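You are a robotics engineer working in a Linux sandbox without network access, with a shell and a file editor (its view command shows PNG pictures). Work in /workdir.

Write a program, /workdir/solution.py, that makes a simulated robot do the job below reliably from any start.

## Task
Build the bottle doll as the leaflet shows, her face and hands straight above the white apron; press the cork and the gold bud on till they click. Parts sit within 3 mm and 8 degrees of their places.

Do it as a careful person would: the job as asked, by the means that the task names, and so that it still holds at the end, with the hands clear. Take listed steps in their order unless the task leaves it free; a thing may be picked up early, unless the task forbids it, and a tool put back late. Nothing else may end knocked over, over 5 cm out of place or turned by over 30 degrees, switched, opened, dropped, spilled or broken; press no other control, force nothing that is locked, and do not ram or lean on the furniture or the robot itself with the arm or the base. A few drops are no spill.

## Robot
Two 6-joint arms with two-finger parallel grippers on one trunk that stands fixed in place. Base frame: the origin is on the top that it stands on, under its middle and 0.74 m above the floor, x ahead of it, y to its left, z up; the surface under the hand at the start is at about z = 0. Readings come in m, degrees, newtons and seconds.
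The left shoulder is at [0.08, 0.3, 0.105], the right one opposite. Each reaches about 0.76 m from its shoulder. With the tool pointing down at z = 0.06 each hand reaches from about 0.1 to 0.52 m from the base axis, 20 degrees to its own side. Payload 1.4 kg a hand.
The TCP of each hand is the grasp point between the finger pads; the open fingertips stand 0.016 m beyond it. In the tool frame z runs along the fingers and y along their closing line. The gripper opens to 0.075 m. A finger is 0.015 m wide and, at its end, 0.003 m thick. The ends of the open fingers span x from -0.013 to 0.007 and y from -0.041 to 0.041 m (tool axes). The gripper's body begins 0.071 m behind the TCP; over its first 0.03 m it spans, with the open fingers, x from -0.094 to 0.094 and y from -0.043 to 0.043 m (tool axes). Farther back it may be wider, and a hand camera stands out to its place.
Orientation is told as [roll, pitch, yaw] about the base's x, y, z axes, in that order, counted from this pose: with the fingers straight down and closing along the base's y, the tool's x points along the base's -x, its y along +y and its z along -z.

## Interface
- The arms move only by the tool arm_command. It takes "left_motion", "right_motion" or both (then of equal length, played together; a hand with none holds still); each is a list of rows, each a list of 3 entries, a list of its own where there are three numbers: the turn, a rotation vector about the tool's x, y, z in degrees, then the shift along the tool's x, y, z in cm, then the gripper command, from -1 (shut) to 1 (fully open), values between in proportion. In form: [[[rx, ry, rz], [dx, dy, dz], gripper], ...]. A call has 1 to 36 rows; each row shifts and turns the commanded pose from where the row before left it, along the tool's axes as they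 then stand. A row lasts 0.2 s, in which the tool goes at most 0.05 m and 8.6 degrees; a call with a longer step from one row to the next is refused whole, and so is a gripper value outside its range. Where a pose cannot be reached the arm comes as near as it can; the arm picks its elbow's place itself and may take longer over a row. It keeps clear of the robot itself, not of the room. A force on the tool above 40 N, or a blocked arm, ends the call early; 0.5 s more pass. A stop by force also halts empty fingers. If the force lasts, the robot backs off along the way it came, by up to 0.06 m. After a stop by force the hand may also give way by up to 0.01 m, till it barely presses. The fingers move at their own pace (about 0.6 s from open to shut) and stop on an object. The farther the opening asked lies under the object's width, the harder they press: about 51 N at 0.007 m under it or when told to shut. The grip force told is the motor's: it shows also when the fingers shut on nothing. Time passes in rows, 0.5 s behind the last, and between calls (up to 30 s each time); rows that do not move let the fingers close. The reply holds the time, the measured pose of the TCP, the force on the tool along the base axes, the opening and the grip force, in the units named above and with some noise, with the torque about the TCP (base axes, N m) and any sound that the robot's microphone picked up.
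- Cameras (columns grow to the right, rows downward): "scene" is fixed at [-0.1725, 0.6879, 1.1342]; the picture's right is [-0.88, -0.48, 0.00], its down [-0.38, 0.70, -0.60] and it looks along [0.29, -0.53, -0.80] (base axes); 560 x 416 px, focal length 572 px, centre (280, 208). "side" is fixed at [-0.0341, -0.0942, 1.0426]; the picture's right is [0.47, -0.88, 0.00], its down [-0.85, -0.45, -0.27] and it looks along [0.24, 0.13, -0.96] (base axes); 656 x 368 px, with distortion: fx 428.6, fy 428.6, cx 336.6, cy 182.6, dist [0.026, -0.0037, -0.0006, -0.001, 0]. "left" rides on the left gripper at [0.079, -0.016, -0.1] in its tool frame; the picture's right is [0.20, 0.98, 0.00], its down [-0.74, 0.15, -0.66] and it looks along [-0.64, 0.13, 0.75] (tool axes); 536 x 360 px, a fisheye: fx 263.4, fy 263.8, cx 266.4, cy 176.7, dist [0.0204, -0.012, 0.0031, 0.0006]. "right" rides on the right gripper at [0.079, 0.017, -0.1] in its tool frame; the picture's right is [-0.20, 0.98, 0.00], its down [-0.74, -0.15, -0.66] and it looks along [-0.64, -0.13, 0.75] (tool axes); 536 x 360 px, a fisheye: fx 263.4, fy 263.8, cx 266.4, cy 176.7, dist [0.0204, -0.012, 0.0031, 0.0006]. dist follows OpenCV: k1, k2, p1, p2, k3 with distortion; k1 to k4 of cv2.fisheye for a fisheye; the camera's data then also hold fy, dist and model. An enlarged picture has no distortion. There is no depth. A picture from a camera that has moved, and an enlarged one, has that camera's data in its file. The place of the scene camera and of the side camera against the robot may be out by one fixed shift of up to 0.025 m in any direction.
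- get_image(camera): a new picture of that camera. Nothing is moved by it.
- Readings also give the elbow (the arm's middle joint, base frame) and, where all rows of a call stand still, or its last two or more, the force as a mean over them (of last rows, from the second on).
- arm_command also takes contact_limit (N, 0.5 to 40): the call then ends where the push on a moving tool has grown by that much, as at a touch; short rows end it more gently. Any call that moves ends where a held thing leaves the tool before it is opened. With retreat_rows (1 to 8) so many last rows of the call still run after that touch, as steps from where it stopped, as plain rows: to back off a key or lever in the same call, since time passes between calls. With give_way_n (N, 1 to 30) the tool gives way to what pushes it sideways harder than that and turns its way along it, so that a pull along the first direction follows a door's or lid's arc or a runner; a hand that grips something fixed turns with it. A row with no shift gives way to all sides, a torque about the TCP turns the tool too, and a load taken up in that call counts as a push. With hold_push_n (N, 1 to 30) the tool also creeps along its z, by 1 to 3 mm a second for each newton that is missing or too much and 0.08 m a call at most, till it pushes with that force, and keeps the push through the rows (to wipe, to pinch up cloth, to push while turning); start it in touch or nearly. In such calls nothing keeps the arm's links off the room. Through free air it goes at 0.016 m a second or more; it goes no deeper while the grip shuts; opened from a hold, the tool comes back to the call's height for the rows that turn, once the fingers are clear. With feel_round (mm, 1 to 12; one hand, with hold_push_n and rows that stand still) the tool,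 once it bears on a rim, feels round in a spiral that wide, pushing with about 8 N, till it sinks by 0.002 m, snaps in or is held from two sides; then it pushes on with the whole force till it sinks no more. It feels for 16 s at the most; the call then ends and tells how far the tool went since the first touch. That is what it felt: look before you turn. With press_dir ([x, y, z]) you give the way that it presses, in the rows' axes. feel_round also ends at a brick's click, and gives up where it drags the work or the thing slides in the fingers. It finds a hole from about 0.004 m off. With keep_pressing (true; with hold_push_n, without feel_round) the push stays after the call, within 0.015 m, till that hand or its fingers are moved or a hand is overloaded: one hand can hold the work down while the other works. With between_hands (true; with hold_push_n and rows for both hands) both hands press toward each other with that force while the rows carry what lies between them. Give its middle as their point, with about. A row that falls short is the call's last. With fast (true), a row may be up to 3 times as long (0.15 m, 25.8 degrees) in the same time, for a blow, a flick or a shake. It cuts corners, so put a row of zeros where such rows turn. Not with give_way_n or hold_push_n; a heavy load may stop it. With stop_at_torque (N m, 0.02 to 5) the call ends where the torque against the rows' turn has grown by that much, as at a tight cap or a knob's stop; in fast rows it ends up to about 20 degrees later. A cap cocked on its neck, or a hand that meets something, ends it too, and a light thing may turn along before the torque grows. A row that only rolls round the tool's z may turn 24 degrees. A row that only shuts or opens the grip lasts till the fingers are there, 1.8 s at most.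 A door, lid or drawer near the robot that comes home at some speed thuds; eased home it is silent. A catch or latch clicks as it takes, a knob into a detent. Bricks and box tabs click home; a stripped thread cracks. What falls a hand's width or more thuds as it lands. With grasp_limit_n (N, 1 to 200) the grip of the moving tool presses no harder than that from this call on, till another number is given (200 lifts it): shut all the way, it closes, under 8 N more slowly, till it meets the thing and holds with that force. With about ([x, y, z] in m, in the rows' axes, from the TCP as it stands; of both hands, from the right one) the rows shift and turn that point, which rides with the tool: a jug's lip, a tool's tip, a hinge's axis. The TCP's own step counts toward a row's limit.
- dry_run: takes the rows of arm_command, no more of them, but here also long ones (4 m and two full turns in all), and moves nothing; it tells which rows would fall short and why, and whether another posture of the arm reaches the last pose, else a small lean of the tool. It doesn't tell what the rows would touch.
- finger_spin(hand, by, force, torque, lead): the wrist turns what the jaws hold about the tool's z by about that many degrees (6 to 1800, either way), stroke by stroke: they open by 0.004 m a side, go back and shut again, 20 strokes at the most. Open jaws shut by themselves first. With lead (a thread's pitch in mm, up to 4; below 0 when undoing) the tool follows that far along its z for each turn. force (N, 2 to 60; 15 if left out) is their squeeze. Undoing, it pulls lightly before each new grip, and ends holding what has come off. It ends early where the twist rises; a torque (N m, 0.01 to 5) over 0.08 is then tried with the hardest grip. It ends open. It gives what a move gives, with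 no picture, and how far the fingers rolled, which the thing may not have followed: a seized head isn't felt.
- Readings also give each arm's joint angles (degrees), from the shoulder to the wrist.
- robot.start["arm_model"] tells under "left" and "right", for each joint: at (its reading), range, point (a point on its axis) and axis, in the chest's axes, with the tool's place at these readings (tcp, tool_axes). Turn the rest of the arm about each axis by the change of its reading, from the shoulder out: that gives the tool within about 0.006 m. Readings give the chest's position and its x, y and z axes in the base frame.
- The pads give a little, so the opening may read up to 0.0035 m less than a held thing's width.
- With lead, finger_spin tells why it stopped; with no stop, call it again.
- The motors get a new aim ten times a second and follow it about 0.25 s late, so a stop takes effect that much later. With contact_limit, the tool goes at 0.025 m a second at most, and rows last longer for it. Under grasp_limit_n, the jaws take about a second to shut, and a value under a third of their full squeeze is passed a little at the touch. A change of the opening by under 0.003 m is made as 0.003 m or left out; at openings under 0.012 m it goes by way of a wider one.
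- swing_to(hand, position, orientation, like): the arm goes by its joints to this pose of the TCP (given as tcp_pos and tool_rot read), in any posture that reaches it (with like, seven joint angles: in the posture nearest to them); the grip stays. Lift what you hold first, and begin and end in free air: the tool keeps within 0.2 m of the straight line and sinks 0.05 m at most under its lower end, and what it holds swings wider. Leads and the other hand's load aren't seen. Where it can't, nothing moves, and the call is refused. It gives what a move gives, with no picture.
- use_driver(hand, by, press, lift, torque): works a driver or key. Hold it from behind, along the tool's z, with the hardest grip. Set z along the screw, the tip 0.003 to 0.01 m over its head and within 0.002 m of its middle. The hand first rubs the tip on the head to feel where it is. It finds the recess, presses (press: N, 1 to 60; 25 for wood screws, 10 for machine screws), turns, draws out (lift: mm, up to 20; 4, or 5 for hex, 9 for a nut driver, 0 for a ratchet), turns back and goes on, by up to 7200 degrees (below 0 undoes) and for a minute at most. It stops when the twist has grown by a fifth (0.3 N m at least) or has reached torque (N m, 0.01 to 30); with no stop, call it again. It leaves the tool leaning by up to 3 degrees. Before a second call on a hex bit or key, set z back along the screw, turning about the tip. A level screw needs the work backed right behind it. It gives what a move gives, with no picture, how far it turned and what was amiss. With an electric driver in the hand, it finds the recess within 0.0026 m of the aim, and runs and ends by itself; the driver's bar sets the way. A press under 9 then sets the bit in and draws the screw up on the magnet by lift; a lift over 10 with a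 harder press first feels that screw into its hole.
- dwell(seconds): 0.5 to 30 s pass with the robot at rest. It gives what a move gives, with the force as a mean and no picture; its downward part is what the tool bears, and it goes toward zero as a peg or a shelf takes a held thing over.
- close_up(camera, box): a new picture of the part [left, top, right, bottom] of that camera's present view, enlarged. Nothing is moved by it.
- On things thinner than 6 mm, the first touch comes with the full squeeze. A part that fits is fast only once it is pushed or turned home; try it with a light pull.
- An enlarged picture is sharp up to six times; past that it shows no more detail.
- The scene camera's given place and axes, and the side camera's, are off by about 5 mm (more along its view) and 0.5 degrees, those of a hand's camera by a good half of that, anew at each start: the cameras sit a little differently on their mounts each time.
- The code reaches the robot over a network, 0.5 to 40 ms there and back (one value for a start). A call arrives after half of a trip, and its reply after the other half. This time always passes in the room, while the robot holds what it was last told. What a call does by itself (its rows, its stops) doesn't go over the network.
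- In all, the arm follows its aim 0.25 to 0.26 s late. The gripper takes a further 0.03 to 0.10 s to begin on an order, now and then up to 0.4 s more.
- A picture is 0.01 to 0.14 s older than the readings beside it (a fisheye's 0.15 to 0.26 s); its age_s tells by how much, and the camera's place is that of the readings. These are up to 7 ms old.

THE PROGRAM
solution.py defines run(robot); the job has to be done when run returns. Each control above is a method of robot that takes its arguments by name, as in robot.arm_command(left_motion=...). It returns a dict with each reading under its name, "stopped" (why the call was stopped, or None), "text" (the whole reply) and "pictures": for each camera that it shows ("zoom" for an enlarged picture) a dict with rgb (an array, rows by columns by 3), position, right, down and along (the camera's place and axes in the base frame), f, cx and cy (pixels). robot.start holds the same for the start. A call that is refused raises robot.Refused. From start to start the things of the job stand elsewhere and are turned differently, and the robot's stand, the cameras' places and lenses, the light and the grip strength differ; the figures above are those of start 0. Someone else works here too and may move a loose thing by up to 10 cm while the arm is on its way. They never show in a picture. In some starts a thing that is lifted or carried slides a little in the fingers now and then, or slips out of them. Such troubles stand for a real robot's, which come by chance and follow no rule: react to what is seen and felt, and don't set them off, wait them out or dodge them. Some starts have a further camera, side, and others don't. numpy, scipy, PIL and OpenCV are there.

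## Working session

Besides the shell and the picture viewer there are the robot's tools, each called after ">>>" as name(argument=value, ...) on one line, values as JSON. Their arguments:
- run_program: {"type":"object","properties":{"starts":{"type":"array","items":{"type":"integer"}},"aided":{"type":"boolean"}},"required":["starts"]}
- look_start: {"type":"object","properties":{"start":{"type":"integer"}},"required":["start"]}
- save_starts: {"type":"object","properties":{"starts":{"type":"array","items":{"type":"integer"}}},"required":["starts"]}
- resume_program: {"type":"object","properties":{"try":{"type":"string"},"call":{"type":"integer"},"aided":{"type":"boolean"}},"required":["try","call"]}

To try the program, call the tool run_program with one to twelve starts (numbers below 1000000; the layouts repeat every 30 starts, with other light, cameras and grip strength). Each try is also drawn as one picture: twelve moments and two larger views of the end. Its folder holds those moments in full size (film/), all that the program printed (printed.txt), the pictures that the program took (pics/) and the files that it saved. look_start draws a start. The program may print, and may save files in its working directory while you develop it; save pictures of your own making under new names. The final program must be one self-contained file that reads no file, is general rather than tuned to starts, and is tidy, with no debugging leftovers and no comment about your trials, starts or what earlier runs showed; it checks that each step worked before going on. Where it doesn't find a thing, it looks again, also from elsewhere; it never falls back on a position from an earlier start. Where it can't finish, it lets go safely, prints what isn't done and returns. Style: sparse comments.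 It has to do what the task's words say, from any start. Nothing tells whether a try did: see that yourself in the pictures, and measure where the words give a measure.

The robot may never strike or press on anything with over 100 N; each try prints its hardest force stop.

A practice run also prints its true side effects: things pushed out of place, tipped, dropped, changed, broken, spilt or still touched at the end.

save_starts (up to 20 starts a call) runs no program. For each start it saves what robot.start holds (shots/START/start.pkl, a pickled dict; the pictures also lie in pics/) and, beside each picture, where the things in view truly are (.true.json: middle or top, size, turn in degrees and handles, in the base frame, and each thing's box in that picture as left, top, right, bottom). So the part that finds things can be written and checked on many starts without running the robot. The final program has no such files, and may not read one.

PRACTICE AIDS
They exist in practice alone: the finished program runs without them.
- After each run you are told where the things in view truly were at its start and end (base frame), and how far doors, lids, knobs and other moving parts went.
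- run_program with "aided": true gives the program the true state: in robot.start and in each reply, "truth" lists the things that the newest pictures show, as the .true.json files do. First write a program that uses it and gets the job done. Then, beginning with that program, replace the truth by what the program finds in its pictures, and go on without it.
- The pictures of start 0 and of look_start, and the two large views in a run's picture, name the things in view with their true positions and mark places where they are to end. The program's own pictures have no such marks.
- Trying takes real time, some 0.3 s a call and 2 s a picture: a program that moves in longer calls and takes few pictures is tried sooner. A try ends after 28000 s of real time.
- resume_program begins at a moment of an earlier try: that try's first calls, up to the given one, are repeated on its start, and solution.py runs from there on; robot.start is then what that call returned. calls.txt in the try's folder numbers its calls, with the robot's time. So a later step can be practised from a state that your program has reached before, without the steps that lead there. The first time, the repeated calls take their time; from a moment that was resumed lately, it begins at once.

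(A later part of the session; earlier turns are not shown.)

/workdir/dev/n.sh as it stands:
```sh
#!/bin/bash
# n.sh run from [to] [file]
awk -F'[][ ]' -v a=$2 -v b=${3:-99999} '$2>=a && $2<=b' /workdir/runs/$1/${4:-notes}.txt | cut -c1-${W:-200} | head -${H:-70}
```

```bash
cd /workdir && cat src/i_find.py && cat src/c_parts.py
```

```text
# ---------------------------------------------------------------- finding things

CELL = 4.0
GROUND = np.stack(np.meshgrid(spaced(92, 640, CELL), spaced(-600, 600, CELL), [0.0], indexing="ij"), -1)[:, :, 0]
TABLE_RGB = np.array([131.0, 135.5, 132.0])
CORK_HOLE = np.array([65.0, -45.0, BOARD_TOP])


def mean_under(image, mask):
    return cv2.filter2D(image.astype(np.float32), -1, (mask / mask.sum()).astype(np.float32), borderType=cv2.BORDER_CONSTANT)


@lru_cache(maxsize=None)
def attitudes(part):
    """Rotations that sample all the ways a part may lie."""
    step = min(20 * DEG, 9 / part.shape.radius)
    tilts = [0, 20, 40, 60, 78, 94, 113, 135, 157, 180][:6 if part.flips else None] if part.shape.radius < 50 else [0, 93]
    axes = [rotz(a) @ rot(t * DEG * EY) @ EZ for t in tilts
            for a in np.linspace(0, 2 * np.pi, 1 + int(2 * np.pi * np.sin(t * DEG) / step), endpoint=False)]
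    return (swing(EZ, np.array(axes))[:, None] @ rotz(spaced(0, 336 * part.faces, 24) * DEG)).reshape(-1, 3, 3)


def uncovered(pic, covers):
    """A mask of the picture that is 1 where none of the covers is in the way."""
    uv = np.stack(np.meshgrid(*(np.arange(2, n, 4) for n in pic.size)), -1)
    rays = pic.rays(uv.reshape(-1, 2))
    free = in_view(pic, 900 * rays, covers, 0) & (rays[:, 2] > 0.45)
    return cv2.erode(cv2.resize(free.reshape(uv.shape[:2]).astype(np.uint8), tuple(pic.size.tolist())), np.ones((7, 7), np.uint8))


def lookup(pic, image, X):
    """Values of an image that belongs to the picture, at the table-frame points X; 0 outside of it."""
    uv = pic.project((X - pic.pose[:3, 3]) @ pic.pose[:3, :3]).astype(np.float32)
    return cv2.remap(image.astype(np.float32), uv[..., 0], uv[..., 1], cv2.INTER_LINEAR)


@lru_cache(maxsize=2000)
def outline_from(shape, direction):
    return shape.outline(shape.middle + (170 + 2 * shape.radius) * unit(direction), 130)[:2]


class Patch:
    """An enlarged picture boiled down to how much each spot speaks for each paint, and for an edge of each slant."""

    def __init__(self, pic, shape, distance, covers):
        self.pic, self.shape = pic, shape
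        self.cell = max(1.2, shape.radius / 22) * pic.f[0] / distance
        uv = np.stack(np.meshgrid(*(np.arange(0, n, self.cell) for n in pic.size)), -1)
        F = features(sample(pic, uv, 0.35 * self.cell))
        free = in_view(pic, (distance - 0.3 * shape.radius) * pic.rays(uv.reshape(-1, 2)), covers, 0).reshape(F.shape[:2])
        like = np.array([likeness(F, paint) ** 0.5 for paint in range(ANY + 1)])
        for plain in (norm(F[..., 1:]) < 0.2, like[colour("wood")] > 0.7):
            if (plain & free).mean() > 0.2:
                like = like * (1 - 0.6 * np.exp(-0.5 * norm((F - np.median(F[plain & free], 0)) / [0.3, 0.06, 0.07]) ** 2))
        like[ANY] = like[[paint for paint in np.unique(shape.paint) if paint != ANY]].max(0)
        dx, dy = (CONTRAST * (features(sample(pic, uv + d, 0.2 * self.cell)) - features(sample(pic, uv - d, 0.2 * self.cell)))
                  for d in 0.55 * self.cell * np.eye(2))
        energy = norm(dx) ** 2 + norm(dy) ** 2 + 0.1 ** 2
        edges = [(norm(dx * np.cos(a) + dy * np.sin(a)) ** 2 / energy) ** 2 for a in np.arange(8) * np.pi / 8]
        edges = [cv2.GaussianBlur(cv2.dilate(edge.astype(np.float32), np.ones((3, 3))), (0, 0), 0.7) for edge in edges]
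        edges = [edge - 0.6 * cv2.blur(edge, (11, 11)) for edge in edges]
        self.evidence = (np.concatenate([like - 0.42, edges]) * free).astype(np.float32)

    def slide(self, poses, most, edges=3.0):
        """Each pose shifted across the picture to where it covers most evidence, and how much that is."""
        shape, skin, rim = self.shape, self.shape.skin[:260], 2 * most + 2
        padded = np.pad(self.evidence, ((0, 0), (rim, rim), (rim, rim)))
        windows = np.lib.stride_tricks.sliding_window_view(padded, (2 * most + 1,) * 2, (1, 2))
        covered, moved = [], []
        for T, eye in zip(poses, unit(inv(poses)[:, :3, 3] - shape.middle)):
            X = apply(T, shape.V[skin])
            area = -np.sum(unit(X) * (shape.N[skin] @ T[:3, :3].T), -1)
            E, m = outline_from(shape, tuple(np.round(4 * eye)))
            uv = self.pic.project(np.vstack([X[area > 0], apply(T, E)]))
            slant = np.round(bearing(m @ T[:3, :3].T) * 8 / np.pi).astype(int) % 8
            u, v = np.clip(np.round(uv / self.cell).astype(int) + rim - most, 0, np.array(windows.shape[2:0:-1]) - 1).T
            weights = np.r_[4 * area[area > 0] / len(skin), np.full(len(E), edges / len(E))].astype(np.float32)
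            total = np.tensordot(weights, windows[np.r_[shape.paint[skin][area > 0], ANY + 1 + slant], v, u], 1)
            shift = (np.array(np.unravel_index(total.argmax(), total.shape))[::-1] - most) * self.cell
            centre = apply(T, [shape.middle])[0]
            covered.append(total.max())
            moved.append(shifted(T, self.pic.rays(self.pic.project(centre) + shift) * norm(centre) - centre))
        return np.array(covered), np.array(moved)


def lookalikes(part, T, up):
    """Other attitudes about the same middle that a fit is easily mistaken for."""
    turns = [swing(EZ, up @ T[:3, :3])] + list(rot(12 * DEG * np.array([EX, -EX, EY, -EY, EZ, -EZ][:6 if part.faces else 4])))
    if "black" in part.paints:
        turns += list(rot(np.outer(spaced(24, 336, 24) * DEG, EX)))
    return T @ pose(turns, part.centre - np.array(turns) @ part.centre)


class Finder:
    """Spots things in wide pictures, and makes out how they lie in enlarged ones."""

    def __init__(self, scene):
        self.scene, self.pictures = scene, []

    def balance(self, side):
        """Channel gains that give the table its usual colour."""
        rgb = np.vstack([pic.rgb[:110, 60:-60].reshape(-1, 3)[::7] for pic in self.pictures if pic.camera == side])
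        plain = rgb[norm(features(rgb)[:, 1:]) < 0.22]
        return (TABLE_RGB / np.median(plain, 0)).astype(np.float32) if len(plain) > 500 else np.ones(3, np.float32)

    def replay(self, pictures):
        """Goes through earlier pictures, with the arms taken to be where they were then."""
        now = self.scene.reply
        for pic in pictures:
            self.scene.note(pic.reply)
            yield pic
        self.scene.note(now)

    def review(self):
        scene = self.scene
        for pic in self.replay(self.pictures):
            pic.pose, pic.F = scene.where(pic.camera + " camera"), features(cv2.GaussianBlur(pic.rgb * pic.gain, (0, 0), 0.8))
            pic.free = uncovered(pic, scene.covers(pic.camera, pic.pose, list(scene.kit) + list(BOARDS)))

    def measure_board(self, side, name):
        """Calibrates an arm on a board, beginning with the picture that shows most of it."""
        if name in self.scene.parent:
            rim = apply(self.scene.where(name), BOARD.creases[:, :3])[None]
            shown = {pic: lookup(pic, pic.free, rim).mean() for pic in self.pictures if pic.camera == side}
            for pic in self.replay(sorted((pic for pic in shown if shown[pic] > 0.3), key=shown.get, reverse=True)):
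                self.scene.measure(pic, name, spread([6, 6, 0.1], [0.02, 0.02, 1]))

    def from_above(self, height):
        """For each wide picture: the ground's colour features, and a weight for how well it shows them."""
        X = GROUND + np.multiply.outer(height, EZ)
        return [(lookup(pic, pic.F, X), (lookup(pic, pic.free, X) > 0.99) * np.clip(unit(pic.pose[:3, 3] - X)[..., 2] / 0.35 - 1, 0, 1))
                for pic in self.pictures]

    def spot_fixtures(self):
        self.review()
        self.spot_boards()
        doubt = self.scene.P.copy()
        for _ in range(2):
            self.scene.P = doubt.copy()
            for side in SIDE:
                self.measure_board(side, side + " board")
        for side in SIDE:
            self.measure_board(side, other(side) + " board")
        self.review()
        if "leaflet" not in self.scene.parent:
            self.spot_leaflet()
            self.review()

    def spot_boards(self):
        maps = self.from_above(BOARD_TOP)
        wood = sum((np.sqrt(likeness(F, colour("wood"))) - 0.35) * w for F, w in maps) / (sum(w for _, w in maps) + 0.3)
        k = spaced(-180, 180, CELL)
        offsets, yaws = np.stack(np.meshgrid(k, k, [0], indexing="ij"), -1)[:, :, 0], spaced(-45, 45, 3) * DEG
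        beyond = [(np.abs(offsets @ rotz(yaw))[..., :2] - BOARD.V.max(0)[:2]).max(-1) for yaw in yaws]
        scores = np.array([mean_under(wood, b < 0) - 0.3 * mean_under(wood, (b > 0) & (b < 20)) for b in beyond])
        for name, sign in zip(BOARDS, (1, -1)):
            yaw, i, j = np.unravel_index(np.argmax(scores * (sign * GROUND[..., 1] > 0)), scores.shape)
            DBG.note("board", name, scores[yaw, i, j])  #D
            if name not in self.scene.parent and scores[yaw, i, j] > 0.2:
                self.scene.put(name, "table", pose(rotz(yaws[yaw]), GROUND[i, j]), spread([14, 14, 0.2], [0.05, 0.05, 4]))

    def spot_leaflet(self):
        """Looks for its grid of drawings on white paper."""
        y, slant = spaced(-460, 460, 6), spaced(11, 287, 6)
        across, up = np.meshgrid(spaced(-228, 228, 6), slant, indexing="ij")
        near = np.min([np.hypot(across - a, (up - b) * 0.7) for a in (152, 54, -48, -149) for b in (216, 130, 47)], 0)
        drawn, blank, beside = near < 17, (near > 30) & (np.abs(across) < 208) & (up < 255), np.abs(across) > 214
        layers = []
        for pic in self.pictures:
            ink = np.clip(norm(pic.F[..., 1:]) / 0.25, 0, 1)
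            layers.append(np.dstack([ink, np.clip((pic.F[..., 0] - 5.0) / 0.2, -1, 1) * (1 - ink)]) * pic.free[..., None])

        def best_of(xs, yaws):
            found = []
            for x, yaw in zip(*grid(xs, yaws)):
                X = apply(pose(rotz(yaw * DEG), x * EX) @ SHEET, np.stack(grid([0], y, slant), -1)).reshape(len(y), -1, 3)
                ink, paper = np.moveaxis(sum(lookup(pic, layer, X) for pic, layer in zip(self.pictures, layers)), -1, 0)
                score = mean_under(ink, drawn) + mean_under(0.3 * paper - ink, blank) - 0.12 * mean_under(paper, beside)
                found.append((score[:, len(slant) // 2].max(), x, y[score[:, len(slant) // 2].argmax()], yaw))
            return max(found)

        _, x, _, yaw = best_of(spaced(470, 610, 14), spaced(-8, 8, 4))
        score, x, y, yaw = best_of(x + spaced(-9, 9, 3), yaw + spaced(-3, 3, 1))
        DBG.note("leaflet", score)  #D
        if score > 0.4:
            self.scene.put("leaflet", "table", pose(rotz(yaw * DEG), x * EX) @ pose(p=y * EY), spread(3, 1))

    def candidates(self, name):
        """Spots where the wide pictures show a patch of the part's colour, the likeliest first."""
        scene, part = self.scene, self.scene.kit[name]
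        ground = scene.support(GROUND)
        radius = {"bottle": 28, "cork": 11}.get(name, part.width / 2) / CELL
        alike, shown = 0, 0.25
        for F, w in self.from_above(ground + (45 if name == "bottle" else min(part.centre[2], 12))):
            like = np.max([likeness(F, colour(paint)) for paint in part.paints], 0) ** 0.5
            for plain in ((w > 0) & (ground > 0), (w > 0) & (ground == 0)):
                if plain.sum() > 200:
                    like = like * (1 - np.exp(-0.5 * norm((F - np.median(F[plain], 0)) / [0.45, 0.07, 0.08]) ** 2))
            alike, shown = alike + like * w, shown + w
        alike, k = alike / shown, np.arange(-int(radius) - 7, int(radius) + 8)
        r, quarter = np.hypot(k[:, None], k), np.arctan2(k[:, None], k) // (np.pi / 2) % 4
        around = np.max([mean_under(alike, (r > radius + 2.5) & (r < radius + 7) & (quarter == i)) for i in range(4)], 0)
        score = mean_under(alike, r < 0.85 * radius) - 0.8 * around
        for known in scene.things():
            if known in scene.kit and known != name and scene.holder(known) == "table":
                score[norm(GROUND[..., :2] - scene.centre(known)[:2]) < scene.kit[known].width / 2 + 3] = 0
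        for foot, size in [(foot_of(side), 95) for side in SIDE] + [(0 * EZ, 120)]:
            score[norm(GROUND[..., :2] - foot[:2]) < size] = 0
        score[np.abs(GROUND[..., 1]) > 564] = 0
        spots = []
        while len(spots) < 4 and score.max() > 0.03:
            at = np.unravel_index(score.argmax(), score.shape)
            spots.append(GROUND[at] + ground[at] * EZ)
            DBG.note("candidate", name, spots[-1], score[at])  #D
            score[norm(GROUND - GROUND[at]) < 30] = 0
        return spots

    def guesses(self, patch, camera, part, R, spot, resting):
        """Poses in the camera's frame, one for each attitude and each level of ground that fits the picture."""
        heights = -((patch.shape.points - part.centre) @ R[:, 2].T).min(0) * resting

        def laid(spot):
            return inv(camera) @ pose(R, spot + np.outer(heights, EZ) - R @ part.centre)

        few = shuffled(len(R))[:150]
        cover, poses = patch.slide(laid(spot)[few], 22, 1)
        ray = camera[:3, :3] @ apply(poses[cover.argmax()], [part.centre])[0]
        spots = [camera[:3, 3] + ray]
        if resting:
            rise, around = heights[few][cover.argmax()], box([-7, 7], [-7, 7], [0])
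            spots = [camera[:3, 3] + ray * (level + rise - camera[2, 3]) / ray[2] - rise * EZ for level in (0, BOARD_TOP)]
            spots = [x for x in spots if (np.abs(self.scene.support(x + around) - x[2]) < 1).any()] or spots
        return [patch.slide(laid(x), 7) for x in spots]

    def merits(self, fits, patch, camera, part, parent):
        """How well each fit explains the picture's edges and colours, and how likely the part is to lie so."""
        cover = patch.slide(np.array([fit.T for fit in fits]), 0, 0)[0]
        score, length = np.array([(fit.score, fit.length) for fit in fits]).T
        merit = 0.1 + (score - 0.1) * length / max(length[score.argmax()], 1) + 0.3 * (cover / max(cover.max(), 0.1) - 1)
        for i, fit in enumerate(fits):
            X, tilt = apply(camera @ fit.T, patch.shape.points), tilt_of(camera @ fit.T)
            merit[i] -= fit.count < 40
            if parent == "table":
                merit[i] -= 0.03 * max(abs((X[:, 2] - self.scene.support(X)).min()) - 5, 0)
                merit[i] += 0.1 * (np.abs(tilt - [0, part.lies, np.pi]).min() < 9 * DEG) + 0.02 * (tilt < 9 * DEG)
            elif parent not in SIDE:
                merit[i] -= max(np.sin(tilt) - 0.1, 0)
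        return merit

    def identify(self, pic, name, spot, parent="table"):
        """Makes out how a part lies that is on the ground near the spot, or else has its centre there."""
        scene, part = self.scene, self.scene.kit[name]
        (shape, members), camera, R = scene.figure(name), scene.where(pic.camera + " camera"), attitudes(part)
        R = R[R[:, 2, 2] > 0.999] if members[1:] else R
        covers = scene.covers(pic.camera, camera, members)
        patch, starts = Patch(pic, shape, norm(spot + 2 * BOARD_TOP * (parent == "table") * EZ - camera[:3, 3]), covers), []
        for left, guesses in self.guesses(patch, camera, part, R, spot, parent == "table"):
            for k in range(10):
                i = np.argmax(left - 1e6 * (R[:, 2, 2] < 0.999) * (k <= part.faces))
                starts.append(guesses[i])
                agree = np.einsum("nij,ij->nj", R, R[i])
                left[(agree.min(1) if part.faces else agree[:, 2]) > np.cos(26 * DEG)] = -np.inf
        root = np.diag(1 / spread(0.25 * part.shape.radius, 20)) @ adjoint(pose(p=-part.centre))
        reaches = np.array([4.5, 3, 2, 1.4, 1.1]) * max(1, part.shape.radius / 40)
        fits = []
        for _ in range(2):
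            rough = [refine(shape, pic, T, reaches, covers, (T, root), 200) for T in starts]
            fits += [refine(shape, pic, fit.T, [1.5, 1.0, 1.0], covers, (fit.T, root), 900) for fit in rough]
            merit = self.merits(fits, patch, camera, part, parent)
            starts = lookalikes(part, fits[merit.argmax()].T, camera[2, :3])
        fit = fits[merit.argmax()]
        turn, doubt = apron_turn(pic, fit.T, covers) if name == "bottle" else (0, 0)
        if doubt:
            fit = refine(shape, pic, fit.T @ pose(rotz(turn)), [2, 1, 1], covers)
        paint = paint_score(shape, pic, fit.T, covers)
        seen = merit.max() > 0.2 and fit.score > 0.22 and paint > 0.5
        if parent == "table" and {"yellow", "gold"} & set(part.paints):
            seen &= spill(shape, pic, fit.T, covers) < 0.27
        DBG.note("identify", name, [(round(m, 2), round(f.score, 2), round(tilt_of(camera @ f.T) / DEG)) for m, f in sorted(zip(merit.tolist(), fits), key=lambda x: -x[0])[:6]])  #D
        if seen:
            scene.put(name, parent, inv(scene.where(parent)) @ camera @ fit.T, spread(25, 20))
            scene.absorb(pic, name, shape, fit)
        DBG.measured(scene, pic, name, fit.T, fit, paint, False, -2, seen)  #D
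        return seen


# ---------------------------------------------------------------- the kit

DRESS = belly((27.8, 0), (28, 44), (20.1, 80), "red", (2, 3.9), 10)


def dress_radius(z):
    return np.interp(z, [p[1] for p in DRESS], [p[0] for p in DRESS])


def half_apron(z):
    return np.interp(z, [14, 76], [39.4, 21.4]) * DEG


def bottle_shape():
    body = banded(DRESS[:-1] + [(20.1, 80, "skin")], (0, 1.7, "yellow"), (1.7, 12.4, "green"), (12.4, 14.3, "yellow"))
    neck = [(12.5, 80, "skin"), (12.5, 128.7, "skin"), (11.2, 130, "skin"), (9.7, 130, "skin"), (8.7, 129, "any"),
            (8.7, 95, "any"), (0, 95, "any")]

    def border(angle, z, left, right):
        r, higher = dress_radius(z), dress_radius(z + 1)
        e = np.c_[np.cos(angle), np.sin(angle), 0 * angle]
        return painted_line(e * r[:, None] + np.outer(z, EZ), unit(e + np.outer(r - higher, EZ)), left, right)

    def apron(V, paint):
        front = (np.abs(bearing(V)) < half_apron(V[:, 2])) & (V[:, 2] < 76.7)
        return np.where(front & (paint == colour("red")), colour("white"), paint)

    z = np.linspace(16, 76, 50)
    lines = [border(half_apron(z), z, "white", "red"), border(-half_apron(z), z, "red", "white")]
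    return Shape([[(0, 0, "any")] + body + neck], 1.6, 0.7, apron, lines)


def bodice_shape():
    lathes = [belly((17.3, 0), (19.4, 19.3), (16.4, 28), "green", (1.1, 2.2), 5) + bore(12.9, 28, "green", 1.0)]
    arm = np.array([[0.1, 19.3, 21.6], [2.1, 28.8, 15.6], [8.6, 33, 8.2], [21.7, 21.2, 8.1], [24.8, 4.5, 12.4]])
    for P in (arm, arm * [1, -1, 1]):
        lathes += [rod(P[0], P[1], 4.6, "green"), ball(P[2], 3.3, "skin"), ball(P[3], 3.3, "skin"), ball(P[4], 4.5, "skin")]
        lathes += [rod(a, b, 3.3, "skin") for a, b in zip(P[1:], P[2:])]
    return Shape(lathes)


def head_shape():
    radii, middle = np.array([19.4, 19.4, 20]), 18 * EZ
    skull = [(19.4 * np.cos(t), 18 + 20 * np.sin(t), "black") for t in np.linspace(-1, 1, 25) * np.arcsin(0.9)]

    def oval(turn, rise, width, height, inside, outside):
        t = np.linspace(0, 2 * np.pi, int(140 * width))
        y, z = width * np.cos(t), height * np.sin(t)
        N = np.c_[np.sqrt(1 - y * y - z * z), y, z] @ (rotz(turn * DEG) @ rot(-rise * DEG * EY)).T
        line = painted_line(middle + radii * N, N, inside, outside)
        return line[line[:, 2] > 0.3]

    def face(V, paint):
        d = (V - middle) / radii @ rot(24 * DEG * EY)
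        inside = (d[:, 0] > 0) & (np.hypot(d[:, 1] / 0.9, d[:, 2] / 0.882) < 1) & (norm(d) > 0.99)
        return np.where(inside, colour("skin"), paint)

    lines = [oval(0, -24, 0.9, 0.882, "skin", "black")] + [oval(s, 2.1, 0.193, 0.104, "white", "skin") for s in (21.4, -21.4)]
    return Shape([skull + bore(3.35, 36, "black"), ball([-22.1, 0, 17.3], 9.1, "black")], 0.9, paint=face, lines=lines)


def pot_shape(radius, height, paint):
    r, h = radius, height
    wall = belly((0.52 * r, 0), (0.97 * r, 0.41 * h), (0.555 * r, 0.8 * h), paint, (3, 3))
    wall += [(0.555 * r, 0.87 * h, paint), (0.693 * r, 0.937 * h, paint), (0.693 * r, h, paint)]
    wall = banded(wall, (0.25 * h, 0.285 * h, "white"), (0.285 * h, 0.633 * h, "any"), (0.633 * h, 0.668 * h, "white"))
    return Shape([wall + bore(3.4, h, paint)], 0.8)


def ring_shape(core, radius, height, hole, paint):
    return Shape([belly((core, 0), (radius, height / 2), (core, height), paint, (3, 3), 4) + bore(hole, height, paint)], 0.8)


def necklace_shape():
    pearls = [ball(rotz(a) @ [17.9, 0, 4.5], 4.1, "white") for a in np.arange(13) * 2 * np.pi / 13]
    return Shape([[(15.1, 0, "gold"), (15.1, 9, "gold")] + bore(12.9, 9, "gold", 1.0)] + pearls, 0.9)


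def cork_shape():
    return Shape([[(0, -13, "any"), (7, -13, "any"), (8.3, -11, "any"), (8.3, 0, "skin"), (12.5, 0, "skin"), (12.5, 5, "skin"),
                   (3, 5, "stem"), (3, 108.5, "stem"), (2, 109.5, "stem"), (0, 109.5, "stem")]])


def bud_shape():
    corners = np.array([(6.45, 0), (8.4, 3.75), (8.45, 9), (7.55, 13.7), (4, 18.9), (0.8, 22)])
    rounded = [b + 0.15 * (end - b) for a, b, c in zip(corners, corners[1:], corners[2:]) for end in (a, c)]
    wall = [(r, z, "gold") for r, z in [corners[0], *rounded, corners[-1], (0, 22)]]
    socket = [(0, 9, "any"), (3.2, 9, "any"), (3.2, 0.8, "gold"), (4, 0, "gold")]
    around = rotz(spaced(0, 354, 6) * DEG) @ EX
    return Shape([wall + socket], 0.6, lines=[painted_line(8.45 * around + 9 * EZ, around, "gold", "gold")])


NECK_TOP, STEM_TOP = 130.0, 239.5


class Part:
    """seat and entry: the height of its foot on the finished doll, and where it first meets the neck or stem.

    width and holds: where the fingers grip it. lies: its tilt in degrees when it lies on its side.
    """

    def __init__(self, shape, paints, seat, entry, width, holds, lies=0, traits="", weight=0.0):
        self.shape, self.paints, self.seat, self.entry = shape, paints.split(), seat, entry
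        self.width, self.holds, self.lies, self.weight = width, holds, lies * DEG, weight
        self.faces, self.flips, self.clicks, self.round = (trait in traits for trait in ("faces", "flips", "clicks", "round"))
        self.centre = EZ * shape.middle[2]


def make_kit():
    return {
        "bottle": Part(bottle_shape(), "red", 0, 0, 25, [104, 116], 90, "faces", 3.8),
        "sash": Part(ring_shape(20.7, 20.7, 10, 12.9, "yellow"), "yellow", 80, NECK_TOP, 41.4, [7], 0, "round flips"),
        "bodice": Part(bodice_shape(), "green", 90, NECK_TOP, 38.8, [20, 22.5], 0, "faces"),
        "necklace": Part(necklace_shape(), "white gold", 118, NECK_TOP, 43.5, [4.8], 0, "flips"),
        "cork": Part(cork_shape(), "stem skin", 130, NECK_TOP + 13, 6, [24, 36, 50], 95, "round clicks"),
        "head": Part(head_shape(), "black", 135, STEM_TOP, 39, [18], 90, "faces"),
        "pad": Part(ring_shape(13.25, 14.45, 8, 3.4, "pink"), "pink", 171, STEM_TOP, 28.2, [5.5], 0, "round flips"),
        "large pot": Part(pot_shape(21, 28, "orange"), "orange", 179, STEM_TOP, 40.8, [11.6], 113, "round"),
        "small pot": Part(pot_shape(16, 22, "blue"), "blue", 207, STEM_TOP, 31, [9.1], 113, "round"),
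        "bud": Part(bud_shape(), "gold", 230.5, STEM_TOP, 17, [6.5], 92, "round clicks"),
    }


BOARD_TOP = 18.0
BOARD = Slab([box([-119.6, 119.6], [-99.6, 99.6], [0, BOARD_TOP])], "wood", step=4)
PEGS = np.array([[x, y, z] for x, y in ((-59, 44), (47, 43), (59, -44), (-47, -43), (0, 0)) for z in (21, 25)], float)
SHEET = pose(rot(27 * DEG * EY))
LEAFLET = Solid([apply(SHEET, box([0, 3], [-210, 210], [0, 297]))], "white", step=5)

# Sections through a finger: z, its edges in x, its inner and outer face in y.
FINGER = [(15, -4.7, 6.8, -0.05, 2.85), (-13.5, -30, 6.7, 0.6, 8.1), (-55, -69, 6.7, 3.55, 25.8)]


@lru_cache(maxsize=200)
def hand_shape(gap, whole=True):
    """The gripper in its tool frame; whole adds what lies behind its own camera."""
    cuts = [np.array([[far, inner, z], [near, inner, z], [near, outer, z], [far, inner + 2, z]]) + EY * gap / 2
            for z, far, near, inner, outer in FINGER]
    root = np.vstack([cuts[2], box([-98, 7], [gap / 2 + 4, gap / 2 + 27], [-72, -58])])
    pieces = [np.vstack(cuts[:2]), np.vstack(cuts[1:]), root]
    blocks = [piece * [1, s, 1] for piece in pieces for s in (1, -1)] + [box([-98, 7], [-43, 43], [-90, -68])]
    if whole:
        blocks += [box([-76, -12], [-32, 32], [-235, -90]), box([70, 100], [-30, 30], [-128, -96]),
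                   box([-15, 75], [-20, 20], [-132, -112])]
    shape = Solid(blocks, "grey", 0 if whole else 4, 0.8, [0, 0, 1, 1, 3, 3, 4, 5, 6, 5])
    shape.creases = shape.creases[shape.creases[:, 2] > -45]
    return shape
```

```bash
cd /workdir && for d in runs/016_start* runs/015_start*; do echo "== $d"; awk '/aligned (cork|bud)/{p=1} p&&/(lower|press|aligned|seated|SETBACK)/{print substr($0,1,95)} /seated|SETBACK/{p=0}' $d/fine.txt | awk '{ if ($0 ~ /press/) {n++; if (n==1) print; last=$0} else { if (last!="") {print last; last=""; n=0}; if ($0 ~ /lower/) {ll=$0} else { if (ll!="") {print ll; ll=""}; print } } }' | cut -c1-95; done 2>&1 | head -150
```

```text
== runs/016_start102
[263 435s c119] aligned cork watched True [  0.1   0.2 144.2] lag [ 0.9  0.3 -1.3] off[1.5 1.4 
[267 438s c119] press 1.5 [0.3 9.9 0.5 0. ] lag [0.3 0.  0.3] [-0.5, 0.2, 0.6] False 4.7
[273 447s c120] press 18.0 [ 2.3 -2.5  1.3  0. ] lag [ 0.4 -0.1  4.2] [0.9, -0.6, 16.6] True 4.
[265 437s c119] lower 139.0 1.2 [-0.5  0.3] lag [ 0.2  0.5 -1.6] [1.1, -0.6, 2.1] 4.7
[275 449s c120] seated cork [ 0.2 -0.9  0.6  0. ] True off[ 0.3  1.4 -0.9] tilt 0.7/0 | off[ 0.
[529 779s c172] aligned bud watched True [ -0.4   0.1 241.9] lag [ 1.9 -0.3  0.3] off[-0.4  1. 
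[534 783s c173] press 1.5 [0.8 1.5 0.7 0. ] lag [1.5 0.5 3. ] [0.5, -0.3, -0.5] False 15.6
[538 789s c173] press 12.0 [ 1.9 -2.2  1.3  0. ] lag [0.6 0.2 1.6] [0.5, -0.2, 10.9] True 15.6
[532 782s c173] lower 235.5 -0.5 [0.  0.2] lag [1.6 0.2 2.6] [1.4, 1.2, 0.8] 15.6
[539 790s c173] seated bud [ 0.8 -1.1  0.8  0. ] True off[-1.1  0.5 -1.8] tilt 0.8/1 | off[ 0.3
== runs/016_start104
[290 501s c131] aligned cork watched False [ -0.3  -0.2 144.4] lag [-0.5 -0.1  1.6] off[ 2.   0
[294 505s c132] press 1.5 [ 0.4 12.5  0.8  0. ] lag [ 0.  -0.3  0.2] [0.2, -0.8, 3.3] False 4.7
[305 520s c132] press 33.0 [7.2 0.5 3.  0. ] lag [ 0.  -0.2  0.4] [-0.6, 0.1, 31.7] False 4.7
[292 503s c131] lower 139.0 3.6 [0.4 0.6] lag [-1.3 -0.  -3.5] [2.9, -1.1, 5.0] 4.7
[310 526s c132] seated cork [ 1.4 11.2  2.1  0. ] True off[ 0.6 -1.1 -0.6] tilt 2.1/7 | off[2.3
== runs/016_start107
[259 430s c115] aligned cork watched True [ -0.6  -0.5 146.1] lag [ 0.  -1.   1.5] off[ 3.7 -0.
[264 435s c115] press 1.5 [ 0.4 10.1  0.1  0. ] lag [0.  0.  0.4] [-0.4, 0.9, 0.2] False 4.7
[270 443s c116] press 18.0 [ 3.7 -2.4  2.2  0. ] lag [0.1 0.3 4.1] [1.4, -0.3, 16.8] True 4.7
[262 433s c115] lower 139.0 1.4 [ 0.2 -0.1] lag [ 0.  -0.8 -2. ] [0.2, -1.0, 3.0] 4.7
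[272 446s c116] seated cork [ 1.6 -0.8  1.6  0. ] True off[ 1.8 -0.5 -0.7] tilt 1.6/1 | off[ 3.
[521 790s c171] aligned bud watched True [  0.2   0.2 240.5] lag [-0.2 -0.4  0. ] off[ 0.4  1.7
[525 794s c172] press 1.5 [0.7 5.7 0.8 0. ] lag [0.5 0.6 0.9] [0.9, 0.6, 0.3] False 15.6
[529 799s c172] press 12.0 [ 3.9 -2.9  3.1  0. ] lag [0.5 0.6 1.9] [-1.2, 0.5, 9.9] True 15.6
[523 792s c171] lower 235.5 1.5 [ 0.4 -0.4] lag [ 0.3  0.4 -1.8] [-1.9, -2.4, -3.5] 15.6
[530 800s c172] seated bud [ 2.1 -1.   2.6  0. ] True off[-0.6  2.1 -1.6] tilt 2.2/2 | off[ 1.8
== runs/016_start110
[273 440s c120] aligned cork watched True [ -1.   -0.8 143.1] lag [-0.5 -1.2  0.8] off[ 2.4  1.
[277 444s c121] press 1.5 [ 0.1 10.5  0.4  0. ] lag [-0.5 -0.7 -0.2] [-0.4, 0.1, 1.3] False 4.7
[283 452s c121] press 18.0 [ 1.7 -0.7  1.2  0. ] lag [-0.2 -0.2  3.8] [-0.7, 0.6, 15.2] True 4.
[275 442s c120] lower 139.0 1.3 [-0.   0.2] lag [-1.5 -0.9 -1.4] [0.9, -0.1, 3.2] 4.7
[285 455s c121] seated cork [ 0.3 -0.2  1.   0. ] True off[ 1.8  1.7 -0. ] tilt 1.0/1 | off[1.2
[555 809s c176] aligned bud watched True [  0.1  -0.4 241.4] lag [ 0.7 -0.8  2.4] off[1.5 1.4 0
[559 812s c177] press 1.5 [1.3 1.2 1.3 0. ] lag [0.6 0.1 5.9] [0.0, 1.2, 2.0] False 15.8
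[562 816s c177] press 9.0 [ 2.  -2.6  2.   0. ] lag [0.6 0.9 2. ] [-0.4, 0.5, 8.5] True 15.8
[557 811s c176] lower 235.5 2.0 [-0.4  0.9] lag [-0.4 -0.2  1. ] [0.3, 1.6, 2.1] 15.8
[563 818s c177] seated bud [ 1.1 -1.3  1.5  0. ] True off[ 0.2  2.7 -1.7] tilt 1.3/1 | off[0.7 
== runs/016_start111
[248 408s c116] aligned cork watched True [ -0.    0.  145.5] lag [-1.2 -1.  -0.5] off[ 1.4  1.
[253 412s c116] press 1.5 [ 0.3 10.1  0.5  0. ] lag [-0.3 -0.6  0.2] [0.4, 0.6, -0.1] False 4.8
[259 421s c116] press 18.0 [ 2.4 -2.3  2.3  0. ] lag [ 0.1 -0.5  4.2] [-0.1, -0.6, 14.6] True 4
[251 411s c116] lower 139.0 1.3 [-0.2  0.1] lag [-1.  -1.1 -2.1] [-0.1, -0.8, 1.5] 4.8
[261 423s c116] seated cork [ 0.5 -0.7  1.9  0. ] True off[ 0.2  1.1 -0.6] tilt 1.8/1 | off[ 0.
[516 752s c170] aligned bud watched True [  0.   -1.  240.2] lag [ 0.9  1.5 -0.2] off[ 0.7  0.6
[520 755s c170] press 1.5 [2.3 1.1 1.4 0. ] lag [0.1 1.3 4.4] [1.3, 1.8, 1.8] False 15.7
[524 761s c170] press 12.0 [ 4.8 -3.2  1.1  0. ] lag [-0.2 -0.2  1.8] [-0.8, 2.9, 10.9] True 15
[518 754s c170] lower 235.5 0.6 [-0.2  0.2] lag [-0.1  1.7  1. ] [1.8, 2.2, 1.7] 15.7
[525 762s c170] seated bud [ 3.8 -1.8  0.9  0. ] True off[ 1.   0.1 -2.5] tilt 0.7/1 | off[ 0.1
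== runs/016_start112
[255 420s c116] aligned cork watched True [ -0.2   0.2 144. ] lag [ 1.2 -0.2  4.3] off[ 2.9 -0.
[259 424s c117] press 1.5 [0.7 9.9 0.6 0. ] lag [0.5 0.2 0.8] [0.1, 0.1, 2.7] False 4.7
[270 438s c117] press 33.0 [ 7.1 -7.8  1.6  0. ] lag [ 0.1 -0.2  0.4] [-0.9, -0.7, 32.4] False 
[257 422s c116] lower 139.0 1.7 [ 0.5 -0.4] lag [2.3 0.3 1.5] [0.8, 0.2, 2.1] 4.7
[275 445s c117] seated cork [1.9 3.  3.3 0. ] True off[ 3.1 -0.8 -0.9] tilt 3.4/4 | off[ 2.9 -0
[587 858s c185] aligned bud watched True [  0.3   0.8 243.3] lag [-0.5 -0.3  2.5] off[1.  0.  0
[592 862s c185] press 1.5 [1.  1.2 1.5 0. ] lag [0.5 0.5 4. ] [0.2, -0.1, 0.1] False 15.5
[595 866s c185] press 9.0 [ 2.5 -2.7  0.9  0. ] lag [ 1.3 -0.5  2.1] [0.7, 0.1, 9.0] True 15.5
[590 860s c185] lower 235.5 0.1 [0.2 0. ] lag [-0.1  0.4  2.4] [0.5, 0.5, 0.8] 15.5
[596 867s c185] seated bud [ 1.6 -1.1  0.7  0. ] True off[ 0.2 -0.2 -1.5] tilt 1.0/1 | off[1.7 
== runs/016_start113
[253 421s c115] aligned cork watched True [  0.2   0.4 143.9] lag [1.4 0.1 1.5] off[1.8 1.  0.1
[257 425s c116] press 1.5 [ 0.5 10.1  0.7  0. ] lag [ 0.  -0.7  0.4] [0.4, -0.4, 0.8] False 4.7
[263 433s c116] press 18.0 [ 3.4 -3.   0.5  0. ] lag [ 0.3 -0.5  4.1] [1.6, -1.5, 17.5] True 4.
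[255 423s c115] lower 139.0 1.5 [-0.8  0.1] lag [ 0.8 -0.2 -0.7] [0.7, -1.2, 1.5] 4.7
[265 436s c116] seated cork [ 0.8 -0.9  0.9  0. ] True off[ 0.4  1.  -0.8] tilt 0.8/1 | off[ 1.
[520 775s c170] aligned bud watched True [ -0.2  -0.1 241.3] lag [-0.9  1.8  2.2] off[-1.3  0.1
[524 779s c170] press 1.5 [ 3.4  6.2  0.7 -0. ] lag [0.7 0.6 1.2] [0.0, 0.3, 0.8] False 16.0
[528 784s c170] press 12.0 [ 1.4 -2.9  2.2 -0. ] lag [-0.7  0.5  1.5] [0.0, -0.2, 12.8] True 16
[522 777s c170] lower 235.5 2.5 [-1.3 -1.6] lag [-2.1 -0.7 -1. ] [0.4, 0.0, 2.2] 16.0
[529 785s c170] seated bud [ 1.1 -1.5  2.  -0. ] True off[-0.3 -0.2 -2.1] tilt 1.9/1 | off[-0.6
== runs/016_start115
[266 449s c124] aligned cork watched False [  0.1   0.1 146.6] lag [-0.3  0.1  1.6] off[1.  0.3
[269 452s c124] lower 139.0 4.3 [0.9 0.7] lag [-0.4  2.2 -5.6] [-0.2, -0.1, 2.5] 4.8
[270 452s c125] SETBACK the cork sticks
[288 477s c130] aligned cork watched True [  0.1   0.4 146. ] lag [-0.  -0.6  1.4] off[ 2.2 -0.
[293 482s c130] press 1.5 [0.5 9.9 0.6 0. ] lag [0.4 0.1 0.4] [-0.3, -1.3, 2.3] False 4.8
[299 490s c130] press 18.0 [ 2.8 -3.   1.3  0. ] lag [ 0.3 -0.4  4.3] [0.0, -0.8, 16.9] True 4.
[291 480s c130] lower 139.0 1.2 [ 0.2 -0.3] lag [-0.4  0.  -0.7] [-0.1, -1.1, 1.2] 4.8
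[301 493s c130] seated cork [ 0.9 -1.   1.2  0. ] True off[ 0.3 -0.2 -0.8] tilt 1.3/2 | off[ 1.
[612 918s c199] aligned bud watched True [ -0.2   0.  241.9] lag [-0.1 -1.6  2.9] off[-2.   0.1
[617 922s c200] press 1.5 [2.2 1.3 2.5 0. ] lag [0.8 0.2 3. ] [-0.3, -1.2, -0.3] False 15.2
[621 928s c200] press 12.0 [ 3.2 -2.   3.5  0. ] lag [-0.2 -0.2  1.4] [-1.0, 0.1, 11.2] True 15
[615 921s c199] lower 235.5 -0.6 [0.1 0.4] lag [ 0.5 -0.   2.1] [0.1, 1.3, 0.9] 15.2
[622 929s c200] seated bud [ 3.9 -0.8  3.4  0. ] True off[-3.2  0.9 -1.4] tilt 2.9/3 | off[-1.4
== runs/016_start116
[225 368s c107] aligned cork watched False [  0.2  -0.2 146.9] lag [ 2.  -1.4  1.4] off[1.8 0.7
[228 371s c107] lower 139.0 4.2 [0.2 2.7] lag [ 0.2  0.6 -6.8] [0.8, -1.2, 4.5] 4.7
[229 371s c108] SETBACK the cork sticks
[246 395s c113] aligned cork watched True [ -1.9  -0.4 146.9] lag [ 0.6 -1.   2.7] off[ 2.7 -0.
[251 400s c114] press 1.5 [ 0.3 10.1  0.3  0. ] lag [ 0.2 -0.1  0.2] [0.1, -0.9, 1.6] False 4.7
[257 408s c114] press 18.0 [ 3.8 -3.7  1.2  0. ] lag [0.7 0.6 4.3] [0.7, -1.1, 14.6] True 4.7
[249 398s c113] lower 139.0 1.3 [-0.2 -0. ] lag [ 0.4 -2.1 -1. ] [0.6, -0.1, 2.0] 4.7
[259 411s c114] seated cork [ 1.1 -1.3  0.3  0. ] True off[ 1.1 -0.6 -1.3] tilt 0.3/1 | off[ 2.
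[572 840s c192] aligned bud watched True [ -0.5  -0.1 242.1] lag [ 1.2 -1.5  2.3] off[ 0.3  1.6
[577 844s c192] press 1.5 [1.  1.6 1.2 0. ] lag [ 1.  -0.4  3.9] [0.2, 0.2, 0.2] False 15.6
[580 848s c192] press 9.0 [ 0.8 -1.8  1.3  0. ] lag [-0.1  0.4  1.7] [1.0, -0.3, 8.7] True 15.6
[575 842s c192] lower 235.5 0.6 [-0.2  0.3] lag [ 0.5 -0.9  1.5] [3.7, 3.5, 4.3] 15.6
[581 850s c192] seated bud [ 0.8 -0.9  1.   0. ] True off[ 0.9  1.8 -1.6] tilt 0.9/1 | off[ 0.5
== runs/016_start119
[251 412s c117] aligned cork watched True [ -0.1  -0.6 143.5] lag [-0.   0.6  3.6] off[ 4.1  0.
[255 415s c117] press 1.5 [0.7 9.9 0.8 0. ] lag [ 0.1 -0.2  0.5] [0.4, -0.6, 2.8] False 4.8
[261 423s c117] press 18.0 [ 2.8 -2.6  1.4  0. ] lag [0.3 0.  4.4] [-0.4, 0.9, 16.5] True 4.8
[253 413s c117] lower 139.0 1.4 [-0.8 -0.1] lag [0.3 1.3 0.9] [-0.9, -1.0, 1.9] 4.8
[263 426s c117] seated cork [ 0.3 -1.1  0.9  0. ] True off[ 3.2 -0.8 -1. ] tilt 1.0/0 | off[ 3.
[527 764s c171] aligned bud watched True [ -0.7   0.5 241.7] lag [ 1.3 -0.7  1.4] off[ 1.2 -0.9
[532 768s c172] press 1.5 [0.9 1.1 0.7 0. ] lag [0.5 0.2 4.3] [0.5, 0.6, 2.7] False 15.4
[536 774s c172] press 12.0 [ 1.5 -2.7  0.8  0. ] lag [0.2 0.8 1.6] [-0.2, -0.3, 13.2] True 15.4
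[530 767s c172] lower 235.5 0.4 [-0.2  0.5] lag [-0.2 -0.7  1.6] [0.7, 0.4, -0.2] 15.4
[537 775s c172] seated bud [ 0.5 -1.5  0.3  0. ] True off[ 0.7 -1.6 -2. ] tilt 0.2/0 | off[ 1.1
== runs/016_start95
[259 406s c111] aligned cork watched True [  0.4   0.6 145.5] lag [-1.3 -0.6 -0.8] off[ 2.8 -0.
[264 410s c112] press 1.5 [ 0.5 10.1  0.5  0. ] lag [0.1 0.1 0.4] [0.0, -0.7, 1.8] False 4.8
[270 418s c112] press 18.0 [ 3.3 -3.2  1.5  0. ] lag [ 0.5 -0.6  4.9] [-2.4, 0.5, 14.5] True 4.
[262 409s c112] lower 139.0 1.5 [-0.  -0.2] lag [-1.3 -1.  -2. ] [2.6, -2.3, 2.4] 4.8
[272 421s c112] seated cork [ 1.  -1.3  0.7  0. ] True off[ 2.3  0.8 -1.3] tilt 0.6/0 | off[ 1.
[636 1007s c251] aligned bud watched True [  0.2  -0.8 241.4] lag [-7.3  2.9 -0.2] off[ 0.   0.
[640 1010s c251] press 1.5 [3.4 3.7 2.  0. ] lag [-2.4  2.5  1.3] [-0.6, 1.3, 1.0] False 15.2
[643 1014s c251] press 9.0 [ 7.5 -2.   5.1  0. ] lag [-1.2  1.5  1.8] [-0.5, 1.0, 6.0] True 15.
[638 1009s c251] lower 235.5 -0.0 [-0.1 -0.4] lag [-6.4  1.4 -0.4] [1.4, 1.4, 0.9] 15.2
[644 1016s c251] seated bud [ 8.9 -0.5  5.4  0. ] True off[ 1.4 -0.4 -1.3] tilt 5.1/5 | off[ 0.
== runs/016_start97
[252 411s c116] aligned cork watched True [  0.1   0.4 144. ] lag [ 1.3 -0.2  1.7] off[2.1 0.2 
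[256 415s c117] press 1.5 [ 0.4 10.2  0.4  0. ] lag [0.5 0.1 2. ] [1.1, -0.8, 3.0] False 4.8
[262 423s c117] press 18.0 [ 4.1 -3.2  1.7  0. ] lag [ 0.3 -0.1  4.3] [1.0, 1.4, 15.3] True 4.8
[254 413s c116] lower 139.0 3.3 [1.1 0.5] lag [ 1.1  0.6 -3.3] [-0.6, 0.3, 1.6] 4.8
[264 426s c117] seated cork [ 1.9 -1.2  0.9  0. ] True off[ 0.9 -0.4 -1.2] tilt 0.9/1 | off[ 1.
[575 848s c198] aligned bud watched True [  0.    0.  241.7] lag [ 0.7  1.3 -1.3] off[ 2.1  0.8
[580 852s c198] press 1.5 [ 0.4  2.7  1.3 -0. ] lag [0.5 0.8 1.1] [0.0, 0.9, 0.9] False 15.6
[584 858s c198] press 12.0 [ 2.2 -2.5  1.5 -0. ] lag [0.3 0.4 2. ] [0.3, 0.2, 10.4] True 15.6
[578 851s c198] lower 235.5 -1.2 [ 0.4 -0.2] lag [1.  1.7 0.9] [-0.1, 0.3, 0.3] 15.6
[585 859s c198] seated bud [ 0.3 -1.3  0.9 -0. ] True off[ 0.9  0.4 -1.9] tilt 0.8/1 | off[ 1.7
== runs/015_start106
[251 401s c103] aligned cork watched True [ -0.1   0.4 145.3] lag [-0.1 -0.1 -1.1] off[ 3.2  0.
[256 406s c104] press 1.5 [ 0.7 10.1  0.4  0. ] lag [-0.1 -0.3  0.1] [0.0, -0.9, 2.0] False 4.8
[262 414s c104] press 18.0 [ 4.1 -3.6  3.2  0. ] lag [-0.2 -0.2  4.6] [-0.8, -0.1, 15.0] True 4
[254 404s c103] lower 139.0 1.2 [-0.  -0.5] lag [-0.6 -0.7 -4.1] [1.2, -0.6, 2.6] 4.8
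[264 416s c104] seated cork [ 0.9 -0.9  2.5  0. ] True off[ 2.7 -0.1 -0.9] tilt 2.4/2 | off[ 3.
[521 751s c162] aligned bud watched True [  1.3   0.9 243.6] lag [-0.4  1.7  1.9] off[ 2.4  0.8
[526 756s c162] press 1.5 [ 3.1  1.6  2.8 -0. ] lag [0.6 1.6 3.6] [-0.2, 0.2, -0.6] False 15.7
[529 760s c162] press 9.0 [ 5.7 -1.6  3.  -0. ] lag [-0.6  0.7  1.5] [-0.8, 1.6, 7.8] True 15.7
[524 755s c162] lower 235.5 0.3 [-0.1  0.1] lag [-0.5  1.5  0.8] [0.7, -0.4, 1.0] 15.7
[530 762s c162] seated bud [ 4.8 -0.4  2.9 -0. ] True off[ 3.   0.2 -1. ] tilt 2.6/3 | off[ 2.8
== runs/015_start64
[301 500s c121] aligned cork watched True [  0.1   0.  144. ] lag [-0.7 -0.9 -1.6] off[ 2.8 -0.
[305 504s c122] press 1.5 [ 0.9 10.4  0.3  0. ] lag [-0.1 -0.2  0.2] [0.2, -1.2, 2.1] False 4.8
[311 512s c122] press 18.0 [ 3.1 -2.4  2.6  0. ] lag [ 0.  -0.2  4.2] [0.0, 0.3, 16.2] True 4.8
[303 502s c121] lower 139.0 1.6 [ 0.5 -0.2] lag [-0.4 -1.5 -2.7] [0.2, 0.2, 1.5] 4.899999999999
[313 514s c122] seated cork [ 1.5 -1.   2.1  0. ] True off[ 0.9 -1.5 -0.9] tilt 2.1/1 | off[ 2.
```

```bash
cd /workdir && W=170 H=60 dev/n.sh 016_start112 255 320 fine | grep -v "measured\|^\[[0-9]* [0-9]*s c[0-9]*\] \(left\|right\)" | head -70
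```

```text
[255 420s c116] aligned cork watched True [ -0.2   0.2 144. ] lag [ 1.2 -0.2  4.3] off[ 2.9 -0.5  0.2] tilt 0.3/1 | off[ 2.9 -0.2  0. ] tilt 0.1/0 dyaw 0.3
[256 421s c116] lower 141.0 1.1 [1.  0.6] lag [ 0.6 -0.1  3.2] [0.6, -1.3, -0.5] 4.7
[257 422s c116] lower 139.0 1.7 [ 0.5 -0.4] lag [2.3 0.3 1.5] [0.8, 0.2, 2.1] 4.7
[258 422s c117]    see p77 l cork sc 0.60 n 177 pt 0.83 su 0.6 d 0.4 0.3 off[ 2.6 -0.9 -0.1] tilt 0.6/2
[259 424s c117] press 1.5 [0.7 9.9 0.6 0. ] lag [0.5 0.2 0.8] [0.1, 0.1, 2.7] False 4.7
[260 425s c117] press 3.0 [1.1 8.7 0.8 0. ] lag [ 0.5 -0.2  1.2] [0.2, -0.5, 5.2] False 4.7
[261 426s c117] press 6.0 [1.  4.8 0.6 0. ] lag [-0.7 -0.2  3.9] [0.7, -0.9, 6.9] False 4.7
[262 428s c117] press 9.0 [1.2 3.2 0.7 0. ] lag [0.5 0.  1.6] [-1.2, 0.3, 8.6] False 4.7
[263 429s c117] press 12.0 [2.  2.6 0.6 0. ] lag [0.9 0.1 0.6] [0.4, 0.2, 12.8] False 4.7
[264 430s c117] press 15.0 [3.  1.5 0.7 0. ] lag [ 0.5 -0.9  1.2] [0.2, -0.4, 14.3] False 4.7
[265 432s c117] press 18.0 [4.3 0.5 0.9 0. ] lag [1.7 0.1 1. ] [0.8, -0.7, 18.5] False 4.7
[266 433s c117] press 21.0 [ 5.6 -2.   1.   0. ] lag [ 0.7 -0.7  2.6] [0.0, 0.0, 18.8] False 4.7
[267 434s c117] press 24.0 [ 6.1 -5.7  1.4  0. ] lag [0.5 0.3 3.8] [0.5, -1.0, 22.3] False 4.7
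[268 436s c117] press 27.0 [ 6.2 -6.7  1.4  0. ] lag [0.5 0.3 1. ] [0.5, 0.7, 26.4] False 4.7
[269 437s c117] press 30.0 [ 6.6 -7.4  1.6  0. ] lag [0.5 0.  0.7] [-0.8, -0.7, 29.4] False 4.7
[270 438s c117] press 33.0 [ 7.1 -7.8  1.6  0. ] lag [ 0.1 -0.2  0.4] [-0.9, -0.7, 32.4] False 4.7
[275 445s c117] seated cork [1.9 3.  3.3 0. ] True off[ 3.1 -0.8 -0.9] tilt 3.4/4 | off[ 2.9 -0.2  0. ] tilt 0.1/0 dyaw 1.3
[282 454s c119]    see p78 r bottle sc 0.49 n 231 pt 0.87 su 1.4 d 1.6 0.7 off[ 3. -0.  0.] tilt 0.2/0 dyaw 0.5
[283 454s c120]    see p79 r cork sc 0.69 n 173 pt 0.90 su 5.0 d 3.7 3.8 off[ 2.6 -0.4 -1. ] tilt 2.9/2
[285 458s c121]    see p80 r bottle sc 0.47 n 239 pt 0.88 su 1.8 d 2.3 0.9 off[3.3 0.3 0. ] tilt 0.2/0 dyaw 0.2
[286 458s c121]    see p81 r cork sc 0.70 n 269 pt 0.89 su 1.1 d 0.6 0.5 off[ 2.9  0.1 -0.8] tilt 2.7/2
[287 458s c122]    see p82 r cork sc 0.70 n 268 pt 0.89 su 0.4 d 0.3 0.1 off[ 2.9  0.2 -0.8] tilt 2.7/2
[287 458s c122] sits cork [0.2 3.  2.6 0. ] off[ 2.9  0.2 -0.8] tilt 2.7/2 | off[3.3 0.2 0.1] tilt 0.2/0 dyaw 0.2
[292 470s c125]    see p83 l cork sc 0.68 n 307 pt 0.89 su 0.8 d 1.0 0.5 off[ 2.7 -0.  -0.8] tilt 2.7/2
[294 472s c126]    see p84 l cork sc 0.62 n 301 pt 0.82 su 0.6 d 0.4 0.4 off[ 2.7  0.  -0.8] tilt 2.6/2
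[297 477s c126] grasp cork left open 28 off[ 2.7  0.  -0.8] tilt 2.6/2 miss [ 0.1 -0.7  0.3] lag [1.6 1.5 1.3] lean 24
[298 478s c126] gap 4.7
[299 478s c127]    see p85 l cork sc 0.57 n 152 pt 0.86 su 0.4 d 0.6 0.4 off[ 3.6 -0.2 -0.6] tilt 2.8/3
[301 481s c127] press 1.5 [0.2 2.7 0.9 0. ] lag [1.5 0.9 0.4] [0.0, 0.2, 2.3] False 4.7
[302 482s c127] press 3.0 [ 0.4  2.2  1.  -0. ] lag [0.6 0.2 0.5] [0.6, -0.1, 4.1] False 4.7
[303 484s c127] press 6.0 [ 0.6  2.1  1.2 -0. ] lag [0.5 0.3 0.2] [1.2, -0.1, 7.5] False 4.7
[304 485s c127] press 9.0 [ 0.5  0.7  1.3 -0. ] lag [ 0.  -0.3  1.4] [-0.1, -0.7, 10.2] False 4.7
[305 486s c127]   reply: None [('heard', 'snap')]
[305 486s c127] press 12.0 [ 1.  -2.2  1.3 -0. ] lag [0.5 0.5 3. ] [0.8, -0.2, 11.1] True 4.7
[306 488s c127] seated cork [ 0.3 -1.3  1.7 -0. ] True off[ 2.1 -0.3 -1.1] tilt 1.8/2 | off[ 3.  -0.1  0.1] tilt 0.2/0 dyaw 0.2
[314 500s c128]    see p86 r bottle sc 0.49 n 252 pt 0.84 su 1.6 d 2.1 0.8 off[3.3 0.5 0.1] tilt 0.2/0 dyaw 0.0
[315 500s c129]    see p87 r cork sc 0.63 n 258 pt 0.90 su 0.9 d 0.5 1.3 off[ 3.2 -0.1  0.2] tilt 1.3/2
[316 500s c130]    see p88 r cork sc 0.65 n 251 pt 0.90 su 0.7 d 0.7 0.3 off[ 3.2 -0.1  0.2] tilt 1.5/2
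[316 500s c130] sits cork [ 0.1 -0.1  1.3  0. ] off[ 3.2 -0.1  0.2] tilt 1.5/2 | off[3.4 0.5 0.1] tilt 0.2/0 dyaw -0.0
[316 500s c130] DONE cork
[316 500s c131] plan head right None
[320 513s c135]    see p89 r head sc 0.40 n 321 pt 0.87 su 1.8 d 2.7 0.4 off[ 2.1 -1.5  0.1] tilt 0.0/0 dyaw -0.1
```

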